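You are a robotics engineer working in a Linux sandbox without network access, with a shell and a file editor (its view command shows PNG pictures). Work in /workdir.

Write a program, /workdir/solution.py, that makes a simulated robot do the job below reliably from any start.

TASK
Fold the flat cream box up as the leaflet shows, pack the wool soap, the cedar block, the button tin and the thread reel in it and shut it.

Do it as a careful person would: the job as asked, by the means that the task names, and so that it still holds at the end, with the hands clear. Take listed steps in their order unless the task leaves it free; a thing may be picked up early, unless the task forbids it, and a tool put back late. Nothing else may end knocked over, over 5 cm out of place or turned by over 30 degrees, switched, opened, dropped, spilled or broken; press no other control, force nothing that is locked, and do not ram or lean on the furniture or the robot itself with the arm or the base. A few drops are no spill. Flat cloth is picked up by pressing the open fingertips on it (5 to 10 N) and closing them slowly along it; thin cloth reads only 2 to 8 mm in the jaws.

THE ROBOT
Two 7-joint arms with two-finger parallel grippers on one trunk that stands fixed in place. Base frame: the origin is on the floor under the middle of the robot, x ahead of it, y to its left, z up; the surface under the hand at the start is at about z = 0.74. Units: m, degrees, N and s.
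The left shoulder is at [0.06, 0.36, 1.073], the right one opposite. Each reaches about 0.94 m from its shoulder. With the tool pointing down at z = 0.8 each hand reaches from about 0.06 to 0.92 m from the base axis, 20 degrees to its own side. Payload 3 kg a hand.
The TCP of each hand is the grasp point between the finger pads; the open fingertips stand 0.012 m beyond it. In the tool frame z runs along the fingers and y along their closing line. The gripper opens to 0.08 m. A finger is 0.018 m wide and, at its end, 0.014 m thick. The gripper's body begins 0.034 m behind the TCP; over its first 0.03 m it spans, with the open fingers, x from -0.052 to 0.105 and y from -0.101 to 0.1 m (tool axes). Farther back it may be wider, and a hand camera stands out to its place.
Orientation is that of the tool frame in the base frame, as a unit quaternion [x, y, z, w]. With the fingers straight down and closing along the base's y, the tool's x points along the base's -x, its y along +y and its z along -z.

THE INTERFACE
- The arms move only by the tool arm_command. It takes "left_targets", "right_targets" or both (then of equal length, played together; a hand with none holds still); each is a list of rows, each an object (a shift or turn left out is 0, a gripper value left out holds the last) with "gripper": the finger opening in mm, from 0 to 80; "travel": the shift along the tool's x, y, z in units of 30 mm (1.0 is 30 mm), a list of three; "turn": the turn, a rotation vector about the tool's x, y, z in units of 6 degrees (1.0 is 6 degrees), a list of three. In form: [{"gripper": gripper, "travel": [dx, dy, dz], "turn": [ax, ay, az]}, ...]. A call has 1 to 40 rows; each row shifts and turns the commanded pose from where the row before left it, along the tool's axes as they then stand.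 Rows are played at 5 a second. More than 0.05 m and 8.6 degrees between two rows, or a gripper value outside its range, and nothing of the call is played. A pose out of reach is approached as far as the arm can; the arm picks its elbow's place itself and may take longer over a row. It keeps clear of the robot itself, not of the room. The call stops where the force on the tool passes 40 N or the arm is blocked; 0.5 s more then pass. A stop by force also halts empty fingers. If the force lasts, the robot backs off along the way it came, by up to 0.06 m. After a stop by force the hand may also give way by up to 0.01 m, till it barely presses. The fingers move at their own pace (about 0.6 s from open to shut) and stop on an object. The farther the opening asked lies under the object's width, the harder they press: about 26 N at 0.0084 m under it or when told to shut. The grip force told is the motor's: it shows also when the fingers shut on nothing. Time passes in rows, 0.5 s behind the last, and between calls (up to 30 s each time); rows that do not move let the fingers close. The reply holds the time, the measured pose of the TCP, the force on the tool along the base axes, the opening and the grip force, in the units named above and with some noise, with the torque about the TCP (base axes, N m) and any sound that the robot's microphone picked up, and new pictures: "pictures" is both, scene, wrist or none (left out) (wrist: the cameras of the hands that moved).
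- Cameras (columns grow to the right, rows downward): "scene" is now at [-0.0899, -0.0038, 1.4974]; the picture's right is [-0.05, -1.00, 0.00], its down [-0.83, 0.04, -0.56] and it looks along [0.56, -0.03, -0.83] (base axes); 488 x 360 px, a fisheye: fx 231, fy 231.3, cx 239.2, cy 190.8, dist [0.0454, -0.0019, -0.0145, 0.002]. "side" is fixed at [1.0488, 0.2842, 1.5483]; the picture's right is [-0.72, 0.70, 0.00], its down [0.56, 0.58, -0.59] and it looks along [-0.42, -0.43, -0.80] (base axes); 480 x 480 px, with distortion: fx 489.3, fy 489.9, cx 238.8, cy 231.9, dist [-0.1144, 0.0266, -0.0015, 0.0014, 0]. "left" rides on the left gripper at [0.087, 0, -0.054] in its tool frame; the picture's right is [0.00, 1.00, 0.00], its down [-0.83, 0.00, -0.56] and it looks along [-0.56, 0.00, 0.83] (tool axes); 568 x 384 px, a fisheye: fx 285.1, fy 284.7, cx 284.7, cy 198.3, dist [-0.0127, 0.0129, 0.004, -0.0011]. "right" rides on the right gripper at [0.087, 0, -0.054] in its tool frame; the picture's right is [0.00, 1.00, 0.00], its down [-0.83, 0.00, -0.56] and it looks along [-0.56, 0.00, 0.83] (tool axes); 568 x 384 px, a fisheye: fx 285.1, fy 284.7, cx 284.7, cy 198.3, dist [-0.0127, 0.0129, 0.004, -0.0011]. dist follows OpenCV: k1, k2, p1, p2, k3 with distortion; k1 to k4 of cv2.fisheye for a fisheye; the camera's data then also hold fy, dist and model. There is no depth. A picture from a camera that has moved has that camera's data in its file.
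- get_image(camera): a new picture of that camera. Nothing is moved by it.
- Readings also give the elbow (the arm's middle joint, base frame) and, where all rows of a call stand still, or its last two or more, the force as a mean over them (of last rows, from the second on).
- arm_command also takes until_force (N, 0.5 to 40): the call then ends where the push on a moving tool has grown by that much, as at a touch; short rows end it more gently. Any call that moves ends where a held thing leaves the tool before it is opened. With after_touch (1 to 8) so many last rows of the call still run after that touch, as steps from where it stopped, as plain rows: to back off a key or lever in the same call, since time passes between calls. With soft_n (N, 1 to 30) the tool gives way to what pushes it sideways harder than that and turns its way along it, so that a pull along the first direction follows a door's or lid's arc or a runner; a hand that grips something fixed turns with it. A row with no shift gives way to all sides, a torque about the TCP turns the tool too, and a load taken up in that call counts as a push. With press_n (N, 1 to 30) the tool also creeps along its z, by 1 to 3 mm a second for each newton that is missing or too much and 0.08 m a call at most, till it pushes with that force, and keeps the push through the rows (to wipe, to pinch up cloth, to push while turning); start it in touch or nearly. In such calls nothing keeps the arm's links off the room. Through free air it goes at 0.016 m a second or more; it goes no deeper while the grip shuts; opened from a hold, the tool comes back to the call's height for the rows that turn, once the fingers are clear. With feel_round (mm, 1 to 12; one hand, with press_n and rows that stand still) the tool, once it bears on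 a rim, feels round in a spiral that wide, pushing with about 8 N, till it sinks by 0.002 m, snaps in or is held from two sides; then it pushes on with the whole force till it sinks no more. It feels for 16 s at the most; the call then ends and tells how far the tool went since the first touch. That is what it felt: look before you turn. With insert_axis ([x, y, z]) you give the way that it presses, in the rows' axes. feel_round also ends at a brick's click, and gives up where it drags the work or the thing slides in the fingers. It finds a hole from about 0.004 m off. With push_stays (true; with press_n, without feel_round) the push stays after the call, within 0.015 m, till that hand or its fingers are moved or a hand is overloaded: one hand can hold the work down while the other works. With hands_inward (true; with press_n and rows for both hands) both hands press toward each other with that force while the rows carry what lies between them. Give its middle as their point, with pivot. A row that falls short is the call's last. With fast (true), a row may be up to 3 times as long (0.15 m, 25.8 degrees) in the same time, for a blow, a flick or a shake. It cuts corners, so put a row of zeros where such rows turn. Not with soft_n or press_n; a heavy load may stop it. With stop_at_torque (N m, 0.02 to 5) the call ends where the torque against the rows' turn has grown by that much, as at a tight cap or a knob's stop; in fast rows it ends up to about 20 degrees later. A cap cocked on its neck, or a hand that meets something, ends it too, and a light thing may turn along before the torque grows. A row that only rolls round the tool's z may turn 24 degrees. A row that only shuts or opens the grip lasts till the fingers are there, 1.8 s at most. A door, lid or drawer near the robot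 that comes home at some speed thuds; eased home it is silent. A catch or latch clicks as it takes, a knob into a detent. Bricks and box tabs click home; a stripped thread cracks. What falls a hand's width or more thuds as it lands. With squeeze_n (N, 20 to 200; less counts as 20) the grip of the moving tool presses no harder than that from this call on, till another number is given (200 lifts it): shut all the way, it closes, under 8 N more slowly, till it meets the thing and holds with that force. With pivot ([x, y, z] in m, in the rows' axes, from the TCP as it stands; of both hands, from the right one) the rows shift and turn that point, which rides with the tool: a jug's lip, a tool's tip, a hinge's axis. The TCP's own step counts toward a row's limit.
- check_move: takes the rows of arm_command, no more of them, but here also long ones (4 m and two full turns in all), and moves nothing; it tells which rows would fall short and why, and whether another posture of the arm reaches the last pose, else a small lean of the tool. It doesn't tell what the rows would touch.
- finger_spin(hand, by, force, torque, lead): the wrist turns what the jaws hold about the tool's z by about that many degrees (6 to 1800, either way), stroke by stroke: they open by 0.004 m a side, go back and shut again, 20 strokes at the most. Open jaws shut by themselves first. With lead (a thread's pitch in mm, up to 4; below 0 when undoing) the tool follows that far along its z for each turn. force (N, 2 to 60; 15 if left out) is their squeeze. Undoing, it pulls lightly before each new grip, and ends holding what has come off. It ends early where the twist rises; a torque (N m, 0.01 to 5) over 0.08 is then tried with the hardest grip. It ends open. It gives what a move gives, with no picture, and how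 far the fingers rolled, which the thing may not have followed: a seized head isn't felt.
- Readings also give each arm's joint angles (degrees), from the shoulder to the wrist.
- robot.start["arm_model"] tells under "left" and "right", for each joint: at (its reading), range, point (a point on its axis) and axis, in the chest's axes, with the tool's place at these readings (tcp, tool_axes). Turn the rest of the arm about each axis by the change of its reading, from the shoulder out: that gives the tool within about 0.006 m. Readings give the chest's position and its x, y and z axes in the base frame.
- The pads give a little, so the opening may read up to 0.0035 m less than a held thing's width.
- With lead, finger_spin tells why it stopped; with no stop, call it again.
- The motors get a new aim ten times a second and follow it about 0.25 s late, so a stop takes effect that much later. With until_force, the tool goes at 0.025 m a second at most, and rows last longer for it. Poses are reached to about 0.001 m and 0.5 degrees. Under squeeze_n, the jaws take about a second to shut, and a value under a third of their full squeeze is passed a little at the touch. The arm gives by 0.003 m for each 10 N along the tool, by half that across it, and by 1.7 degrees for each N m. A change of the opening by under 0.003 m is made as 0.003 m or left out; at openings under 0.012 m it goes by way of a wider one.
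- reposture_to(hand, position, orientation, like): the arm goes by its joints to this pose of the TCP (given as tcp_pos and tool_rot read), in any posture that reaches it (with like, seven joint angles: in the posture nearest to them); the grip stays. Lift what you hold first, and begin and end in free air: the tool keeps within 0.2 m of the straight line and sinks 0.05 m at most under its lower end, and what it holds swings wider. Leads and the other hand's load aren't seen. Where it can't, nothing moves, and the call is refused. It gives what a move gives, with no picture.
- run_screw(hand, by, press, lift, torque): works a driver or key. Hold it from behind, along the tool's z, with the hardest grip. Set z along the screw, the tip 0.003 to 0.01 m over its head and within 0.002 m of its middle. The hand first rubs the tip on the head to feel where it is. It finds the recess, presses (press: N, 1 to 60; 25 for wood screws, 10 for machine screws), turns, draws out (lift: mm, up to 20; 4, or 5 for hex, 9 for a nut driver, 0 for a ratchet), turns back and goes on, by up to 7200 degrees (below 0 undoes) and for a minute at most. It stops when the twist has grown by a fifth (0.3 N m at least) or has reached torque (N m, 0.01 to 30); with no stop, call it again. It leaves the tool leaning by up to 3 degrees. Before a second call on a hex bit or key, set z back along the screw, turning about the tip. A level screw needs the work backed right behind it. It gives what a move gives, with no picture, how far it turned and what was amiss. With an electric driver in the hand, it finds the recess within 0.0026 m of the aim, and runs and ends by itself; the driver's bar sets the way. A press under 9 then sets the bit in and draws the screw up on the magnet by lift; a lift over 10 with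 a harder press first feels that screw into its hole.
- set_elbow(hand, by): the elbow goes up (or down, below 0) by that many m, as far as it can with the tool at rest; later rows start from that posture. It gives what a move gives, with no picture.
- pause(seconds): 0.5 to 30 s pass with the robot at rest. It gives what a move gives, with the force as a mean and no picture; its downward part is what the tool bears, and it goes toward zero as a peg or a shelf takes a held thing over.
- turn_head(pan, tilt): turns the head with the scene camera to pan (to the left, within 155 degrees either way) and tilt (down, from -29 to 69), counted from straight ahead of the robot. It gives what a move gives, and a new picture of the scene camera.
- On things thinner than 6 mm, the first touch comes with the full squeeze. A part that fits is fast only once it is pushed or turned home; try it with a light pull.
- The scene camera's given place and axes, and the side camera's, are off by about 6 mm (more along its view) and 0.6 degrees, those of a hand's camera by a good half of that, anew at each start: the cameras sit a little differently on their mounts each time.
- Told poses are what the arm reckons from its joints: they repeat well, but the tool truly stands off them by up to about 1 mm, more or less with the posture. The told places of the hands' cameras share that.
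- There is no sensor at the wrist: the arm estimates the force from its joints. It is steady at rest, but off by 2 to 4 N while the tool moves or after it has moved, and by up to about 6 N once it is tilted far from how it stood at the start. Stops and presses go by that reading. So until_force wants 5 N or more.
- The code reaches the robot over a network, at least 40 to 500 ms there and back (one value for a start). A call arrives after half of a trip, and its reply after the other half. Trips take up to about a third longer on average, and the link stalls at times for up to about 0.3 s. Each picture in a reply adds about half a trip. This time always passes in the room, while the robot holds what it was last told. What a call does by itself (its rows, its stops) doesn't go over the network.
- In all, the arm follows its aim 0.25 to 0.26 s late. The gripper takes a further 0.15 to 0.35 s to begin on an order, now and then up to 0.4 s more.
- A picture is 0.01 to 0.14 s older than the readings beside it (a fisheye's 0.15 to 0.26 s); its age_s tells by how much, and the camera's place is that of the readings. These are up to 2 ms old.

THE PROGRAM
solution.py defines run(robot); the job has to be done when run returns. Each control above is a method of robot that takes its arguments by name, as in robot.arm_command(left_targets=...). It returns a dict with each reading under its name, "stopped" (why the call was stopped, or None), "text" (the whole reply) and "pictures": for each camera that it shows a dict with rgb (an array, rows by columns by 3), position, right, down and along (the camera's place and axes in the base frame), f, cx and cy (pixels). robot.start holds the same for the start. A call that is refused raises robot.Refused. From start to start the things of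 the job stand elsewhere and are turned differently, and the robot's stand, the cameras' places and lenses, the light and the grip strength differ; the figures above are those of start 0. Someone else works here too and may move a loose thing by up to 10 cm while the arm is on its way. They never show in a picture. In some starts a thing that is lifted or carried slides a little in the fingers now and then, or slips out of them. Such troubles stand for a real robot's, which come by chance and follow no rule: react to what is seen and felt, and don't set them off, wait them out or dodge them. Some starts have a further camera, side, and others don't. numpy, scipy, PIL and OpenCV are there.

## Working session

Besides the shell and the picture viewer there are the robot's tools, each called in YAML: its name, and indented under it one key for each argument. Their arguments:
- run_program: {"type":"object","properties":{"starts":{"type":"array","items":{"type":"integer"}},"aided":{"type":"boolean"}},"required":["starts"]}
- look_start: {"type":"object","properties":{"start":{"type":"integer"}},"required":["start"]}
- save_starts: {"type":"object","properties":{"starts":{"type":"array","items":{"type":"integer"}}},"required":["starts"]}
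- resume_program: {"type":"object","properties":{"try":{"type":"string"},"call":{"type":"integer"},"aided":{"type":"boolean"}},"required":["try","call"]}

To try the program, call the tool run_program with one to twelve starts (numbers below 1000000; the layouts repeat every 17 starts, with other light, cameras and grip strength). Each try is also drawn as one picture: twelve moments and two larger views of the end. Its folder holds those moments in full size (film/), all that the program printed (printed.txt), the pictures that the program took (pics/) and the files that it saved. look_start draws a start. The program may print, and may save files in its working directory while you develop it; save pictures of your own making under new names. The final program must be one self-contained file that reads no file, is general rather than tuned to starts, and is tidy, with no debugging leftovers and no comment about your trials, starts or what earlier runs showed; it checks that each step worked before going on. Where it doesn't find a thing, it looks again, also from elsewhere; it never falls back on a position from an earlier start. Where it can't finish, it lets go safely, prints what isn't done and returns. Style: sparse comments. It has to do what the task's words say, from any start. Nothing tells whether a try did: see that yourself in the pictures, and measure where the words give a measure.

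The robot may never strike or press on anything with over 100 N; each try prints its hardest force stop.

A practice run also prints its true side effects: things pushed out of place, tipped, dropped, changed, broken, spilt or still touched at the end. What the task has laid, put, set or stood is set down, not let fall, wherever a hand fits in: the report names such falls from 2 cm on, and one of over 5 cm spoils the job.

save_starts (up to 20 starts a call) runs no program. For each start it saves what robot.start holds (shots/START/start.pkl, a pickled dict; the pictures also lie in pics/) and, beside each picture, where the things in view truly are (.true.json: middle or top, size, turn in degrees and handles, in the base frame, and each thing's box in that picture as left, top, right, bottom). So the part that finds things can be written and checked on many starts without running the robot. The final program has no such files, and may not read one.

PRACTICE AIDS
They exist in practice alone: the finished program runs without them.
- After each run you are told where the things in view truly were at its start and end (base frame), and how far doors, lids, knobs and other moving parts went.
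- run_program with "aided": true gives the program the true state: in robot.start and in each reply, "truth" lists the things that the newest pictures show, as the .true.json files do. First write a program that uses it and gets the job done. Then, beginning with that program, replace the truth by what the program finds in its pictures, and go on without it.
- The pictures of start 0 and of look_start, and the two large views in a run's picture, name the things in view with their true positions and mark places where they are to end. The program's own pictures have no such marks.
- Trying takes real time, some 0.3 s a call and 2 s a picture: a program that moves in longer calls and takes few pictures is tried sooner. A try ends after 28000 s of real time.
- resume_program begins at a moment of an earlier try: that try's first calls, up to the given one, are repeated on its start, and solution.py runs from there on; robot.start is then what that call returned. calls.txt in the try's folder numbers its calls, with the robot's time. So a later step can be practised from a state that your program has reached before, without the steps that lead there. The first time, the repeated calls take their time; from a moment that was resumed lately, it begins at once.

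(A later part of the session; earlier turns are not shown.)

```bash
cd /workdir/new; cat p5_bench.py
```

```text
# ---------------------------------------------------------------- looking

CAMERAS = ('scene',) + HANDS
PLACE_DOUBT = {'x': 20, 'y': 20, 'yaw': 6}
MOUNT_DOUBT = {(camera, k): doubt * (1.7 if camera == 'scene' else 1)
               for camera in CAMERAS for k, doubt in enumerate((4, 4, 6, 0.4, 0.4, 0.4))}
CAMERA_AXIS = vec(-0.5631, 0, 0.8264)
IDLE = {h: (vec(600, 0, 1100) + 350 * OUTWARD[h], upright(OUTWARD[h])) for h in HANDS}
WIDE_FIT = (8, 6, 5, 4, 3, 2, 1.5, 1, 1)


def gap_to(solids, points):
    return min((points @ normals.T - limits).max(1).min() for normals, limits in solids)


class Bench:
    """What is known of the table and of all that is on it, and the looks that keep it up to date."""

    def __init__(self, robot):
        self.robot, self.arms = robot, Arms(robot)
        self.fixes = {camera: np.zeros(6) for camera in CAMERAS}
        self.woods = {camera: np.zeros(3) for camera in CAMERAS}
        self.things = make_things()
        self.box, self.table, self.focus = Box((620, -20, 740), 180), None, None

    @property
    def front(self):
        """The hand on the side of the box's front wall."""
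        return 'left' if self.box.axes[1, 1] < 0 else 'right'

    @property
    def back(self):
        return HANDS[self.front == 'left']

    def side(self, h):
        return -Y if h == self.front else Y

    def solids(self, but=None):
        return [thing.solid() for thing in self.things if thing.place is not None and thing is not but]

    def pictures(self, cameras):
        hands = [self.arms.pose(h) + (self.arms.opening(h),) for h in HANDS]
        return [View(camera, self.robot.get_image(camera=camera)['pictures'][camera], hands,
                     self.fixes[camera], self.woods[camera]) for camera in cameras]

    def ceiling(self):
        return max(self.box.origin[2] + 150, max(corners[:, 2].max() for corners in self.box.corners()) + 50)

    def fly(self, goals):
        """Takes the open hands up clear of the work, over, and down to their goals; round by the sides if need be."""
        def rises():
            return {h: max(ceiling - arms.aim[h][0][2], 0) for h in HANDS}

        arms, ceiling = self.arms, self.ceiling()
        ways = {h: [up(goal, max(ceiling - goal[0][2], 0)) + (80,), goal, goal] for h, goal in goals.items()}
        try:
            if max(rises().values()) > 1:
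                arms.both({h: [up(arms.aim[h], rise)] for h, rise in rises().items()}, step=25)
            arms.both(ways)
        except Failed:
            with contextlib.suppress(Failed):
                arms.both({h: [up(arms.aim[h], max(rises().values()))] for h in HANDS}, step=15)
            with contextlib.suppress(Failed):
                arms.both({h: [IDLE[h]] for h in HANDS}, step=25)
            arms.both(ways)
        arms.settle(HANDS)

    def overview(self, attempt=0):
        x, y, z = ((590, 230, 1090), (530, 290, 1060), (680, 170, 1050))[attempt % 3]
        self.fly({h: (vec(x, 0, z) + y * OUTWARD[h], upright(OUTWARD[h])) for h in HANDS})
        self.arms.raise_elbows()
        self.robot.turn_head(pan=-3, tilt=52)
        return self.pictures(CAMERAS)

    def find_box(self, yaws, least=0.55):
        for attempt in range(3):
            views = self.overview(attempt)
            for guess in box_guesses(views[0], self.box, yaws):
                for view in views[1:]:
                    box = fit_box([view], box_guesses(view, guess, [guess.yaw], 40)[0], PLACE_DOUBT, WIDE_FIT)
                    if agreement([view], box) > least:
                        self.box = box
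                        return views
        raise Failed('the box is not to be seen')

    def find_thing(self, thing, views):
        near = np.linalg.norm(GRID[..., :2] - self.box.origin[:2], axis=2) < 520
        for attempt in range(3):
            place, yaw, quality = thing.search(self.overview(attempt) if attempt else views, self.box.origin[2], near)
            if quality > thing.sure:
                thing.place, thing.yaw = place, yaw
                return
        raise Failed('the %s is not to be seen' % thing.name)

    def inspect(self, thing):
        """Finds a thing that has been moved or has fallen, however it has come to lie."""
        near, thing.tip = thing.place * (1, 1, 0) + self.box.origin * Z, None
        close = self.look(40)
        solids = self.solids(thing) + self.box.solids()
        for attempt in range(4):
            views = close + self.overview(attempt)
            guess = thing.search(views, near[2], self.table.top, solids) if attempt else thing.fit(views, near, 110, solids)
            place, yaw, tip, quality = thing.fit_tipped(views, guess[0], solids)
            if quality > thing.sure:
                thing.place, thing.yaw = (place, yaw) if tip else thing.fit(views, place, 6, solids)[:2]
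                thing.tip = tip
                return
        raise Lost('the %s is not to be seen' % thing.name)

    def survey(self):
        for _ in range(3):
            for fix in self.fixes.values():
                fix[:] = 0
            views = self.find_box(range(0, 360, 3))
            for view in views:
                view.fix[:3] = view.told @ (self.box.origin - box_guesses(view, self.box, [self.box.yaw], 40)[0].origin)
            self.box = fit_box(views, self.box, {**PLACE_DOUBT, **MOUNT_DOUBT}, WIDE_FIT)
            for view in views:
                view.wood[:] = wood_tone(view, self.box)
            covered = distance_from(paint(self.box.corners())) < 10
            for thing in self.things:
                self.find_thing(thing, views)
                covered |= np.linalg.norm(GRID[..., :2] - thing.place[:2], axis=2) < thing.radius + 22
            self.table = Table(views[0], self.box, covered)
            if self.calibrate(views):
                return
        raise Failed('the views of the blank do not agree')

    def calibrate(self, views):
        """Finds how the cameras sit on their mounts from views of the blank; tells whether these agree."""
        middle = self.box.world(55 * Y)
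        for turn, tilt, distance in ((90, -22, 250), (-90, 0, 260), (-90, -22, 230), (0, 14, 240), (0, -8, 280)):
            goals = {}
            for h, out in OUTWARD.items():
                camera = rot(Z, turn * out[1]) @ out
                R = lean(camera, tilt) @ upright(camera)
                p = middle + (125 if turn else 70) * out - R @ (distance * CAMERA_AXIS + CAMERA_PLACE)
                goals[h] = p + out * max(0, 135 - 3 * min(tilt, 0) * (turn == 0) - (p - middle) @ out), R
            if leeway(goals) > 0 and min(self.clearance(h, [goals[h]], 80) for h in HANDS) > 15:
                self.fly(goals)
                views = views + self.pictures(HANDS)
        self.box = fit_box(views, self.box, {'z': 1.5, **PLACE_DOUBT, **MOUNT_DOUBT}, WIDE_FIT, self.solids())
        return min(agreement([view], self.box, self.solids()) for view in views) > 0.45

    def look(self, focus=0, creases=()):
        """Looks at the box from both ends, and measures where it is and how far the creases are folded."""
        def guesses():
            for shift in (0, -7, 7):
                yield self.box.but(shift * self.box.axes[:, 1])
            for view in views:
                yield box_guesses(view, self.box, yaws)[0]

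        yaws = self.box.yaw + np.arange(-45, 46, 3)
        for least in (0.55, 0.42):
            middle = focus * Y + max(185, self.ceiling() - self.box.origin[2] + 10) * Z
            self.fly({h: self.box.pose(middle + 100 * self.side(h), upright(self.side(h)), 0 * Z) for h in HANDS})
            self.arms.raise_elbows()
            views, best, box = self.pictures(HANDS), 0, None
            for guess in guesses():
                fit = self.measure(views, guess, dict(creases))
                best, box = max((best, box), (agreement(views, fit, self.solids()), fit), key=lambda pair: pair[0])
                if best > 0.58:
                    break
            if best > least:
                self.box, self.focus = box, focus
                return views
            self.find_box(yaws, 0.42)
        raise Failed('the box does not look as it should')

    def measure(self, views, box, creases):
        solids = self.solids()
        for name, (low, high) in creases.items():
            box = scan_crease(views, box, name, np.arange(low, high + 1, 3.0), solids)
        box = fit_box(views, box, PLACE_DOUBT, (8, 6, 4, 3, 2), solids)
        for name, (low, high) in creases.items():
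            box = scan_crease(views, box, name, np.arange(low, high + 1, 3.0), solids)
        return fit_box(views, box, {**PLACE_DOUBT, **dict.fromkeys(creases, 5)}, (2.5, 2, 1.5, 1, 1), solids)

    def gap(self, points, but=None):
        """The least gap from the points to the leaflet, the things and the raised parts of the box."""
        raised = [solid for solid, corners in zip(self.box.solids(), self.box.corners())
                  if corners[:, 2].max() > self.box.origin[2] + 8]
        return min(self.table.leaflet_gap(points).min(), gap_to(raised + self.solids(but), points))

    def clearance(self, h, poses, opening, but=None):
        hand = hand_points(opening, 3.5 if len(poses) == 1 else 12)
        return self.gap(np.vstack([hand @ pose[1].T + pose[0] for pose in poses] + [forearm_points(h, pose) for pose in poses]), but)


def ease_off(bench, let_go=False):
    """Takes the weight off the fingers before the hands go anywhere."""
    arms = bench.arms
    with contextlib.suppress(Failed):
        if let_go:
            arms.both({h: [arms.aim[h] + (arms.opening(h) + 16,)] for h in HANDS})
        arms.both({h: [(arms.pose(h)[0] + 4 * Z, arms.aim[h][1])] for h in HANDS})


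def attempt(bench, what, action, *arguments):
    try:
        action(*arguments)
        ease_off(bench)
    except Failed as trouble:
        print('%s: %s' % (what, trouble))
        ease_off(bench, let_go=True)
```

```bash
cd /workdir/new; cat p0_math.py p1_arms.py
```

```text
"""Folds the flat mailer box, packs four things into it and shuts it.

Lengths are in mm and angles in degrees. A pose is (position, rotation matrix).
The box frame lies under the middle of the box's floor, with y toward the lid.
"""
import collections
import contextlib
import functools
import itertools
import re

import cv2
import numpy as np
from scipy.optimize import differential_evolution
from scipy.spatial.transform import Rotation

X, Y, Z = np.eye(3)
HANDS = ('left', 'right')
OUTWARD = {'left': Y, 'right': -Y}


class Failed(Exception):
    """A step did not work; it may be tried again."""


class OutOfReach(Failed):
    pass


class Lost(Exception):
    """A thing is nowhere to be seen, so the job cannot be finished."""


def vec(*parts):
    return np.array(parts, float)


def unit(v):
    return np.asarray(v, float) / np.linalg.norm(v)


def cs(deg):
    return vec(np.cos(np.radians(deg)), np.sin(np.radians(deg)))


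def wrap(deg, period=360):
    return (deg + period / 2) % period - period / 2


def rot(axis, deg):
    return cv2.Rodrigues(unit(axis) * np.radians(deg))[0]


def lean(toward, deg):
    return rot(np.cross(Z, toward), deg)


def upright(camera):
    """Tool axes with the fingers down and the hand's camera on the given side."""
    return np.column_stack([unit(camera), np.cross(-Z, unit(camera)), -Z])


def up(pose, height):
    return pose[0] + height * Z, pose[1]


def line(a, b, step, swing=8):
    """Poses from a to b, at most step mm and swing degrees apart; b may bring an opening."""
    turn = Rotation.from_matrix(a[1].T @ b[1]).as_rotvec()
    n = max(1, int(np.ceil(max(np.linalg.norm(b[0] - a[0]) / step, np.degrees(np.linalg.norm(turn)) / swing))))
    return [(a[0] + (b[0] - a[0]) * k / n, a[1] @ cv2.Rodrigues(turn * k / n)[0]) + (tuple(b[2:]) if k == 1 else ())
            for k in range(1, n + 1)]


# ---------------------------------------------------------------- arms

TIP = 12.0
FINGER = 12.8
JOINT_STIFFNESS = vec(4500, 4500, 3500, 3500, 2000, 2000, 2000)
CAMERA_PLACE = vec(87, 0, -54)
SHOULDER = {h: vec(60, 0, 1073) + 360 * OUTWARD[h] for h in HANDS}


def hand_blocks(opening):
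    """The hand as blocks in its tool frame: (block, axis, low or high)."""
    a = opening / 2
    return vec((-9, 9, a, a + 12, -6, 12), (-10.5, 10.5, a + 4, a + 26, -34, -6),
               (-9, 9, -a - 12, -a, -6, 12), (-10.5, 10.5, -a - 26, -a - 4, -34, -6),
               (-21, 21, -100, 100, -55, -34), (-31, 31, -104, 104, -100, -55), (-52, -28, -17, 17, -83, -45),
               (-42, 42, -42, 42, -290, -107), (-30, 30, -95, 95, -160, -107),
               (25, 75, -6, 6, -95, -68), (66, 109, -17, 17, -92, -50)).reshape(-1, 3, 2)


def hand_points(opening, finger_step=12):
    grids = [np.meshgrid(*[np.linspace(lo, hi, max(2, int((hi - lo) / (finger_step if k < 4 else 12)) + 1)) for lo, hi in block])
             for k, block in enumerate(hand_blocks(opening))]
    return np.vstack([np.stack(grid, -1).reshape(-1, 3) for grid in grids])


def hand_gap(a, b):
    """Distance between two hands, each given as (position, rotation, opening)."""
    gaps = []
    for one, other in ((a, b), (b, a)):
        points = (hand_points(one[2]) @ one[1].T + one[0] - other[0]) @ other[1]
        blocks = hand_blocks(other[2])
        d = np.maximum(blocks[None, :, :, 0] - points[:, None], points[:, None] - blocks[None, :, :, 1])
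        gaps.append((np.linalg.norm(np.maximum(d, 0), axis=2) + np.minimum(d.max(2), 0)).min())
    return min(gaps)


def wrist_of(h, pose):
    """The top of the hand's axis, and the wrist joint beside it."""
    along = pose[1][:, 2]
    top = pose[0] - 207 * along
    arm = SHOULDER[h] - top
    return top, top + 88 * unit(arm - arm @ along * along)


def forearm_points(h, pose):
    """Points on the underside of the wrist and the forearm."""
    top, wrist = wrist_of(h, pose)
    back = unit(SHOULDER[h] - wrist)
    return [middle + aside * unit(np.cross(back, Z)) - 60 * Z for aside in (-85, -40, 0, 40, 85)
            for middle in [top] + [wrist + s * (back + 0.25 * Z) for s in (-40, 0, 45, 90, 140)]]


def leeway(poses):
    """How much room the arms have at these poses: short of their reach, and clear of each other."""
    wrists = {h: wrist_of(h, pose) for h, pose in poses.items()}
    room = []
    for h, (top, wrist) in wrists.items():
        room.append(712 - np.linalg.norm(SHOULDER[h] - wrist))
        for other in set(poses) - {h}:
            arm, apart = (SHOULDER[h] - top)[:2], (wrists[other][0] - top)[:2]
            room.append(np.linalg.norm(apart - np.clip(apart @ arm / (arm @ arm), 0, 1) * arm) - 160)
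    return min(room)


def bearing(h, R):
    """How far the hand is turned from having its camera outward, away from the robot being negative."""
    camera = R[:, 0]
    return np.degrees(np.arctan2(-camera[0], OUTWARD[h] @ camera))


class Arms:
    """Plays paths of base-frame poses and keeps track of what was commanded."""

    def __init__(self, robot):
        self.robot = robot
        self.reply = robot.start
        self.model = robot.start['arm_model']
        self.aim = {h: self.pose(h) for h in HANDS}

    def pose(self, h):
        return (1000 * vec(*self.reply[h + '_tcp_pos']), Rotation.from_quat(self.reply[h + '_tool_rot']).as_matrix())

    def opening(self, h):
        return 1000 * self.reply[h + '_opening']

    def force(self, h):
        return vec(*self.reply[h + '_force'])

    def lag(self, h):
        return self.pose(h)[0] - self.aim[h][0]

    def rows(self, h, poses):
        (p, R), rows = self.aim[h], []
        for q, Q, *opening in poses:
            rows.append({'travel': (R.T @ (q - p) / 30).tolist(),
                         'turn': (np.degrees(Rotation.from_matrix(R.T @ Q).as_rotvec()) / 6).tolist()})
            if opening:
                rows[-1]['gripper'] = float(np.clip(opening[0], 0, 80))
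            p, R = q, Q
        return rows

    def path(self, h, way, step=40, start=None):
        """Rows through the way's poses; wide turns go round by the side that the wrist allows."""
        poses, a = [], start or self.aim[h]
        for b in way:
            turns = bearing(h, a[1]), bearing(h, b[1])
            if np.ptp(turns) > 150:
                middle = (a[0] + b[0]) / 2, upright(rot(Z, np.mean(turns) * OUTWARD[h][1]) @ OUTWARD[h])
                poses += line(a, middle, step)
                a = middle
            poses += line(a, b, step)
            a = b
        return poses

    def check_gap(self, paths):
        n = len(next(iter(paths.values())))
        opening = {h: self.opening(h) for h in HANDS}
        for i in range(n):
            now = {h: paths[h][i] if h in paths else self.pose(h) for h in HANDS}
            opening.update({h: now[h][2] for h in HANDS if len(now[h]) > 2})
            if (n - 1 - i) % 2 == 0 and np.linalg.norm(now['left'][0] - now['right'][0]) < 260:
                if hand_gap(*[now[h][:2] + (opening[h],) for h in HANDS]) < -1:
                    raise Failed('the hands would meet')

    def play(self, paths, carrying=False, **options):
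        """Plays both hands' rows together; tells whether it ended at a touch."""
        n = max(map(len, paths.values()))
        paths = {h: poses + [poses[-1][:2]] * (n - len(poses)) for h, poses in paths.items()}
        self.check_gap(paths)
        done = 0
        while done < n:
            part = {h: poses[done:done + 40] for h, poses in paths.items()}
            self.reply = self.robot.arm_command(**{h + '_targets': self.rows(h, part[h]) for h in part}, **options)
            stop = self.reply['stopped']
            if not stop and 'out of reach' not in self.reply['text']:
                self.aim.update({h: part[h][-1][:2] for h in part})
                done += 40
                continue
            self.aim.update({h: self.pose(h) for h in (HANDS if stop else part)})
            if not stop:
                raise OutOfReach('a pose is out of reach')
            if 'until_force' in options:
                return True
            row = re.search(r'row (\d+)', stop)
            if carrying or not row or 'held thing' not in stop:
                raise Failed(stop)
            done += int(row.group(1))
            if done < n:
                rest = {h: line(self.aim[h], poses[done], 10) + poses[done + 1:] for h, poses in paths.items()}
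                return self.play(rest, **options)
        return False

    def go(self, h, *way, step=40, grip=None, **options):
        poses = self.path(h, way, step)
        if grip is not None:
            poses[0] = poses[0][:2] + (grip,)
        return self.play({h: poses}, **options)

    def both(self, ways, step=40, **options):
        return self.play({h: self.path(h, way, step) for h, way in ways.items()}, **options)

    def settle(self, hands):
        """In free air the hands are where they were sent; this takes out what adds up over many rows."""
        self.aim.update({h: (self.pose(h)[0], self.aim[h][1]) for h in hands})

    def wait(self, seconds):
        self.reply = self.robot.pause(seconds=seconds)

    def raise_elbows(self):
        """An elbow that has drifted to the side would swing wide in the next long move."""
        for h in HANDS:
            if 1000 * OUTWARD[h] @ self.reply[h + '_elbow'] > 372:
                self.reply = self.robot.set_elbow(hand=h, by=0.05)

    def jacobian(self, h):
        model, R, t, axes, points = self.model[h], np.eye(3), np.zeros(3), [], []
        for axis, point, turn in zip(model['axis'], model['point'], vec(*self.reply[h + '_joint angles']) - model['at']):
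            axes.append(R @ axis)
            points.append(R @ point + t)
            S = rot(axes[-1], turn)
            R, t = S @ R, S @ (t - points[-1]) + points[-1]
        tcp = R @ model['tcp'] + t
        return np.array([np.r_[np.cross(a, tcp - p), a] for a, p in zip(axes, points)]).T

    def loaded(self, h, pose, force):
        """The pose to command so that the tool stands at pose while force acts on it."""
        (p, R), J = pose[:2], self.jacobian(h)
        give = J @ (J[:3].T @ force / JOINT_STIFFNESS)
        flex = R @ (vec(0.15, 0.15, 0.3) * (R.T @ force))
        return (p - 1000 * give[:3] - flex, cv2.Rodrigues(-give[3:])[0] @ R) + tuple(pose[2:])
```

```bash
cd /workdir/new; cat p2_model.py p3_eyes.py
```

```text
# ---------------------------------------------------------------- the box

CARD = 3.0
SIDE_X, SIDE_HEIGHT, EAR_Y = 81.4, 38.1, 63.2
FRONT_Y, FRONT_HEIGHT, RIM_WIDTH, INNER_HEIGHT = -66.6, 38.9, 6.9, 37.1
BACK_Y, BACK_HEIGHT, LID_LENGTH, FLAP_HEIGHT = 66.6, 39.0, 122.9, 30.7
WING_X, WING_HEIGHT = 76.9, 30.1
LID_Y = BACK_Y + BACK_HEIGHT
FLAP_Y = LID_Y + LID_LENGTH
RIM_Y = FRONT_Y - FRONT_HEIGHT
INNER_Y = RIM_Y - RIM_WIDTH
SIDES = {1: 'right', -1: 'left'}
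TRAY = {'front wall': 89.3, 'rim': 82, 'inner wall': 97, 'right front ear': 89.5, 'left front ear': 89.5}


class Panel:
    """A convex piece of the flat blank, hinged to its parent at a distance along out."""

    def __init__(self, name, parent, out, distance, outline):
        self.name, self.parent, self.out = name, parent, out
        self.hinge, self.axis = distance * out + CARD / 2 * Z, np.cross(out, Z)
        corners = np.c_[np.array(outline, float), np.zeros(len(outline))]
        self.corners = corners if np.cross(corners[1] - corners[0], corners[2] - corners[1])[2] > 0 else corners[::-1]
        self.edges = list(zip(self.corners, np.roll(self.corners, -1, 0)))
        self.normals = np.array([unit(np.cross(b - a, Z)) for a, b in self.edges] + [Z, -Z])
        self.limits = np.r_[(self.normals[:-2] * self.corners).sum(1), CARD, 0]

    def joins(self, point):
        return abs((point - self.hinge) @ self.out) < 0.01 and (self.normals @ point < self.limits + 1).all()


def make_panels():
    def whole(*half):
        return list(half) + [(-x, y) for x, y in half[::-1]]

    panels = [Panel('floor', None, Y, 0, whole((SIDE_X, FRONT_Y), (SIDE_X, BACK_Y))),
              Panel('front wall', 'floor', -Y, -FRONT_Y, whole((82.3, FRONT_Y), (82.3, RIM_Y))),
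              Panel('rim', 'front wall', -Y, -RIM_Y, whole((78.3, RIM_Y), (78.3, INNER_Y))),
              Panel('inner wall', 'rim', -Y, -INNER_Y, whole((78.3, INNER_Y), (75, INNER_Y - INNER_HEIGHT))),
              Panel('back wall', 'floor', Y, BACK_Y, whole((81, BACK_Y), (81, LID_Y))),
              Panel('lid', 'back wall', Y, LID_Y, whole((WING_X, LID_Y), (WING_X, FLAP_Y))),
              Panel('flap', 'lid', Y, FLAP_Y, whole((71.7, FLAP_Y), (60, FLAP_Y + FLAP_HEIGHT)))]
    top, tip, edge = SIDE_X + SIDE_HEIGHT, WING_X + WING_HEIGHT, INNER_Y - INNER_HEIGHT
    for s, side in SIDES.items():
        panels.append(Panel(side + ' tab', 'inner wall', -Y, -edge,
                            vec((26.5, edge), (28.5, edge - 3), (60, edge - 3), (62, edge)) * (s, 1)))
        panels.append(Panel(side + ' side', 'floor', s * X, SIDE_X,
                            vec((SIDE_X, -EAR_Y), (top, -EAR_Y), (top, EAR_Y), (SIDE_X, EAR_Y)) * (s, 1)))
        for e, end, y in ((1, ' back', 110.7), (-1, ' front', 113.8)):
            panels.append(Panel(side + end + ' ear', side + ' side', e * Y, EAR_Y,
                                vec((84, EAR_Y), (117.5, EAR_Y), (117.5, y - 20), (107.5, y), (84, y)) * (s, e)))
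        panels.append(Panel(side + ' wing', 'lid', s * X, WING_X,
                            vec((WING_X, 112), (90, 117.5), (100, 129.5), (tip, 146), (tip, 210.5), (WING_X, 222)) * (s, 1)))
    return panels


PANELS = make_panels()
NAMES = [panel.name for panel in PANELS]


def edge_samples():
    """Rows of point, direction out of the panel, face normal, panel number, and whether it is a crease."""
    rows = []
    for k, panel in enumerate(PANELS[1:], 1):
        for (a, b), out in zip(panel.edges, panel.normals):
            crease = panel.joins((a + b) / 2)
            n = int(np.linalg.norm(b - a) / 5)
            for t in (np.arange(n) + 1) / (n + 1):
                point = a + t * (b - a)
                if any(child.parent == panel.name and child.joins(point) for child in PANELS):
                    continue
                rows.append(np.r_[point + 1.4 * crease * out, out, -Z, k, crease])
                if not crease:
                    rows.append(np.r_[point + CARD * Z, out, Z, k, 0])
    return np.array(rows)


def carries(parent, name):
    return name is not None and (name == parent or carries(parent, PANELS[NAMES.index(name)].parent))


EDGES = edge_samples()
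EDGE_PANEL = EDGES[:, 9].astype(int)
CARRIED = {name: np.array([carries(name, other) for other in NAMES]) for name in NAMES}


class Box:
    """Where the box stands and how far each crease is folded."""

    def __init__(self, origin, yaw, angles=None):
        self.origin, self.yaw = vec(*origin), yaw
        self.angles = dict(angles or dict.fromkeys(NAMES[1:], 0.0))

    def but(self, shift=0, turn=0, angles=()):
        return Box(self.origin + shift, self.yaw + turn, {**self.angles, **dict(angles)})

    @property
    def axes(self):
        return rot(Z, self.yaw)

    def world(self, points):
        return self.origin + np.asarray(points, float) @ self.axes.T

    def local(self, points):
        return (points - self.origin) @ self.axes

    def pose(self, point, R, tool_point=TIP * Z):
        """The tool's pose with a point of it at a place, all given in the box frame."""
        return self.world(point - R @ tool_point), self.axes @ R

    def frames(self):
        frames = {'floor': (self.axes, self.origin)}
        for panel in PANELS[1:]:
            (R, t), S = frames[panel.parent], rot(panel.axis, self.angles[panel.name])
            frames[panel.name] = R @ S, t + R @ (panel.hinge - S @ panel.hinge)
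        return [frames[name] for name in NAMES]

    def corners(self):
        return [panel.corners @ R.T + t for panel, (R, t) in zip(PANELS, self.frames())]

    def solids(self):
        return [(panel.normals @ R.T, panel.limits + panel.normals @ R.T @ t - 0.6)
                for panel, (R, t) in zip(PANELS, self.frames())]

    def edges(self):
        R, t = (np.array(part)[EDGE_PANEL] for part in zip(*self.frames()))
        point, out, face = (np.einsum('nij,nj->ni', R, EDGES[:, k:k + 3]) for k in (0, 3, 6))
        return point + t, out, face


# ---------------------------------------------------------------- pictures

def hidden(eye, points, solids):
    """Which points lie behind one of the convex solids, each given by its faces' normals and limits."""
    covered = np.zeros(len(points), bool)
    for normals, limits in solids:
        rate, room = (eye - points) @ normals.T, limits - points @ normals.T
        t = room / np.where(np.abs(rate) < 1e-9, 1e-9, rate)
        enter, leave = np.where(rate < 0, t, 0).max(1), np.where(rate < 0, 1, t).min(1)
        covered |= np.maximum(enter, 0) < np.minimum(leave, 1)
    return covered


class View:
    """A picture; fix is its camera's mounting error (shift and turn), wood the table's tone as that camera sees it."""

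    def __init__(self, camera, picture, hands, fix, wood):
        self.camera, self.picture, self.fix, self.wood = camera, picture, fix, wood
        self.told = vec(picture['right'], picture['down'], picture['along'])
        smooth = cv2.GaussianBlur(picture['rgb'].astype(np.float32), (0, 0), 0.7)
        red, green, blue = np.log(smooth + 6).transpose(2, 0, 1)
        self.tones = np.dstack([(red + 2 * green + blue) / 4, red - green, blue - green]).astype(np.float32)
        self.lit = cv2.erode((cv2.blur(smooth.max(2), (3, 3)) > 5).astype(np.float32), np.ones((7, 7)), borderValue=0)
        self.hands = []
        for p, R, opening in hands:
            blocks = hand_blocks(opening)
            for block in blocks[:-2] if np.linalg.norm(p + R @ CAMERA_PLACE - self.eye) < 20 else blocks:
                normals = np.vstack([R.T, -R.T])
                self.hands.append((normals, np.r_[block[:, 1], -block[:, 0]] + normals @ p + 3))

    @property
    def eye(self):
        return 1000 * vec(*self.picture['position']) + self.fix[:3] @ self.told

    def project(self, points):
        c, k = self.picture, self.picture['dist']
        axes = cv2.Rodrigues(np.radians(self.fix[3:]))[0].T @ self.told
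        x, y, z = np.moveaxis((points - self.eye) @ axes.T, -1, 0)
        r = np.hypot(x, y) + 1e-9
        t = np.arctan2(r, z)
        scale = t * (1 + np.polyval(np.r_[k[3::-1], 0], np.minimum(t, 1.5) ** 2)) / r
        return np.stack([c['cx'] + c['f'] * x * scale, c['cy'] + c['fy'] * y * scale], -1)

    def read(self, pixels, image=None):
        image = self.tones if image is None else image
        flat = pixels.reshape(-1, 2).astype(np.float32)
        grid = np.vstack([flat, np.zeros((1024 - len(flat) % 1024, 2), np.float32)]).reshape(-1, 1024, 2)
        values = cv2.remap(image, grid, None, cv2.INTER_LINEAR)
        return values.reshape((-1,) + image.shape[2:])[:len(flat)].reshape(pixels.shape[:-1] + image.shape[2:])

    def sees(self, points, solids=()):
        return (self.read(self.project(points), self.lit) > 0.9) & ~hidden(self.eye, points, self.hands + list(solids))

    def sees_map(self, points, solids=()):
        coarse = points[::3, ::3]
        seen = self.sees(coarse.reshape(-1, 3), solids).reshape(coarse.shape[:2]).astype(np.uint8)
        return cv2.erode(seen, np.ones((2, 2))).repeat(3, 0).repeat(3, 1)[:len(points), :points.shape[1]] > 0

    def slopes(self, pixels, normals, reach):
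        """Changes of tone per pixel along each normal, every half pixel out to reach."""
        along = np.arange(-reach - 0.5, reach + 0.6, 0.5)[:, None, None] * normals[:, None, None]
        across = vec(-2, -1, 0, 1, 2)[:, None] * (normals[:, ::-1] * (1, -1))[:, None, None]
        tones = self.read(pixels[:, None, None] + along + across).mean(2)
        return tones[:, 2:] - tones[:, :-2]


class Outline:
    """The box's edges that a view should show, and how strongly it shows an edge near each."""

    def __init__(self, view, box, reach, solids=(), only=None):
        points, out, face = box.edges()
        toward = view.eye - points
        distance = np.linalg.norm(toward, axis=1)
        face_on, cut_on = (face * toward).sum(1) / distance, (out * toward).sum(1) / distance
        cut_width = CARD * cut_on * view.picture['f'] / distance
        crease = EDGES[:, 10] > 0
        folded = vec(0, *[box.angles[name] for name in NAMES[1:]])[EDGE_PANEL] > 40
        on_face = face_on > 0.08
        raised = points[:, 2] > box.origin[2] + 5
        keep = np.where(crease, folded & (on_face | (cut_on > 0.08)), on_face | (cut_width > 1.5) & raised)
        keep &= True if only is None else only[EDGE_PANEL]
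        keep[keep] = view.sees(points[keep], box.solids() + list(solids))
        self.points, self.panel = points[keep], EDGE_PANEL[keep]
        out, face, on_face, cut_width, crease = (part[keep] for part in (out, face, on_face, cut_width, crease))

        pixels = view.project(self.points)
        J = np.stack([view.project(self.points + axis) - pixels for axis in (X, Y, Z)], 2)
        normals = np.einsum('nij,nj->ni', J, np.cross(out, face))[:, ::-1] * (1, -1)
        away = np.einsum('nij,nj->ni', J, np.where(on_face[:, None], out, face))
        normals *= (np.sign((normals * away).sum(1)) / (np.linalg.norm(normals, axis=1) + 1e-9))[:, None]
        self.gradient = np.einsum('ni,nij->nj', normals, J)

        light, red, blue = np.moveaxis(view.slopes(pixels, normals, reach), -1, 0)
        darker = np.where(crease, 0, np.where(on_face, 1 * (cut_width > 0.7), -1))[:, None]
        light = np.where(darker == 0, 0.7 * light, np.maximum(-darker * light, 0))
        warmer = np.maximum(red - 0.5 * blue, 0) * (darker >= 0)
        self.strength = np.hypot(light, 2.2 * warmer)
        self.offsets = np.arange(-reach, reach + 0.1, 0.5)

    def nearest(self, spread):
        """Offset in pixels and weight of the likeliest edge at each point."""
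        s, rows = self.strength, np.arange(len(self.strength))
        peaks = (s[:, 1:-1] >= s[:, :-2]) & (s[:, 1:-1] > s[:, 2:])
        rating = peaks * np.tanh(s[:, 1:-1] / 0.12) * np.exp(-0.5 * (self.offsets[1:-1] / spread) ** 2)
        k = rating.argmax(1) + 1
        before, top, after = s[rows, k - 1], s[rows, k], s[rows, k + 1]
        offset = self.offsets[k] + 0.25 * (after - before) / np.maximum(2 * top - before - after, 1e-6)
        return offset, top ** 4 / (top ** 4 + 0.045 ** 4) * (rating.max(1) > 0)

    def agreement(self, spread=1.2):
        offset, weight = self.nearest(spread)
        return weight * np.exp(-0.5 * (offset / spread) ** 2)


def fit_box(views, box, doubt, spreads=(5, 4, 3, 2, 1.5, 1, 1), solids=()):
    """Fits the box to the views' edges; doubt names what may change, and by about how much."""
    keys, fixes = list(doubt), {view.camera: view.fix for view in views}
    sigma, moved = vec(*doubt.values()), vec(*[fixes[key[0]][key[1]] if key[0] in fixes else 0 for key in keys])
    for spread in spreads:
        A, b = np.diag(sigma ** -2), -moved / sigma ** 2
        frames = dict(zip(NAMES, box.frames()))
        for view in views:
            outline = Outline(view, box, int(2 * spread) + 1, solids)
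            P, columns = outline.points, []
            for key in keys:
                if key in NAMES:
                    (R, t), panel = frames[key], PANELS[NAMES.index(key)]
                    motion = np.radians(np.cross(R @ panel.axis, P - t - R @ panel.hinge)) * CARRIED[key][outline.panel, None]
                elif key == 'yaw':
                    motion = np.radians(np.cross(Z, P - box.origin))
                elif key in ('x', 'y', 'z'):
                    motion = np.eye(3)['xyz'.index(key)]
                else:
                    axis = -view.told[key[1] % 3] * (key[0] == view.camera)
                    motion = axis if key[1] < 3 else np.radians(np.cross(axis, P - view.eye))
                columns.append((outline.gradient * motion).sum(1))
            J = np.array(columns).T
            offset, weight = outline.nearest(spread)
            weight = 0.5 * weight / (1 + (offset / (0.8 * spread)) ** 2) ** 2 / spread
            A, b = A + J.T @ (weight[:, None] * J), b + J.T @ (weight * offset)
        step = np.linalg.solve(A, b)
        moved += step
        change = dict(zip(keys, step))
        box = box.but(vec(*[change.get(k, 0) for k in 'xyz']), change.get('yaw', 0),
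                      {name: box.angles[name] + change[name] for name in keys if name in NAMES})
        for camera, fix in fixes.items():
            fix += [change.get((camera, k), 0) for k in range(6)]
    return box


def agreement(views, box, solids=()):
    values = np.concatenate([Outline(view, box, 3, solids).agreement() for view in views])
    return values.sum() / (len(values) + 5)


def scan_crease(views, box, name, angles, solids=()):
    """The box with one crease at the angle where the most of what it carries meets an edge."""
    def support(guess):
        outlines = [Outline(view, guess, 4, solids, CARRIED[name]) for view in views]
        return sum((outline.agreement(1.8) - 0.4).sum() for outline in outlines)

    return max((box.but(angles={name: angle}) for angle in angles), key=support)
```

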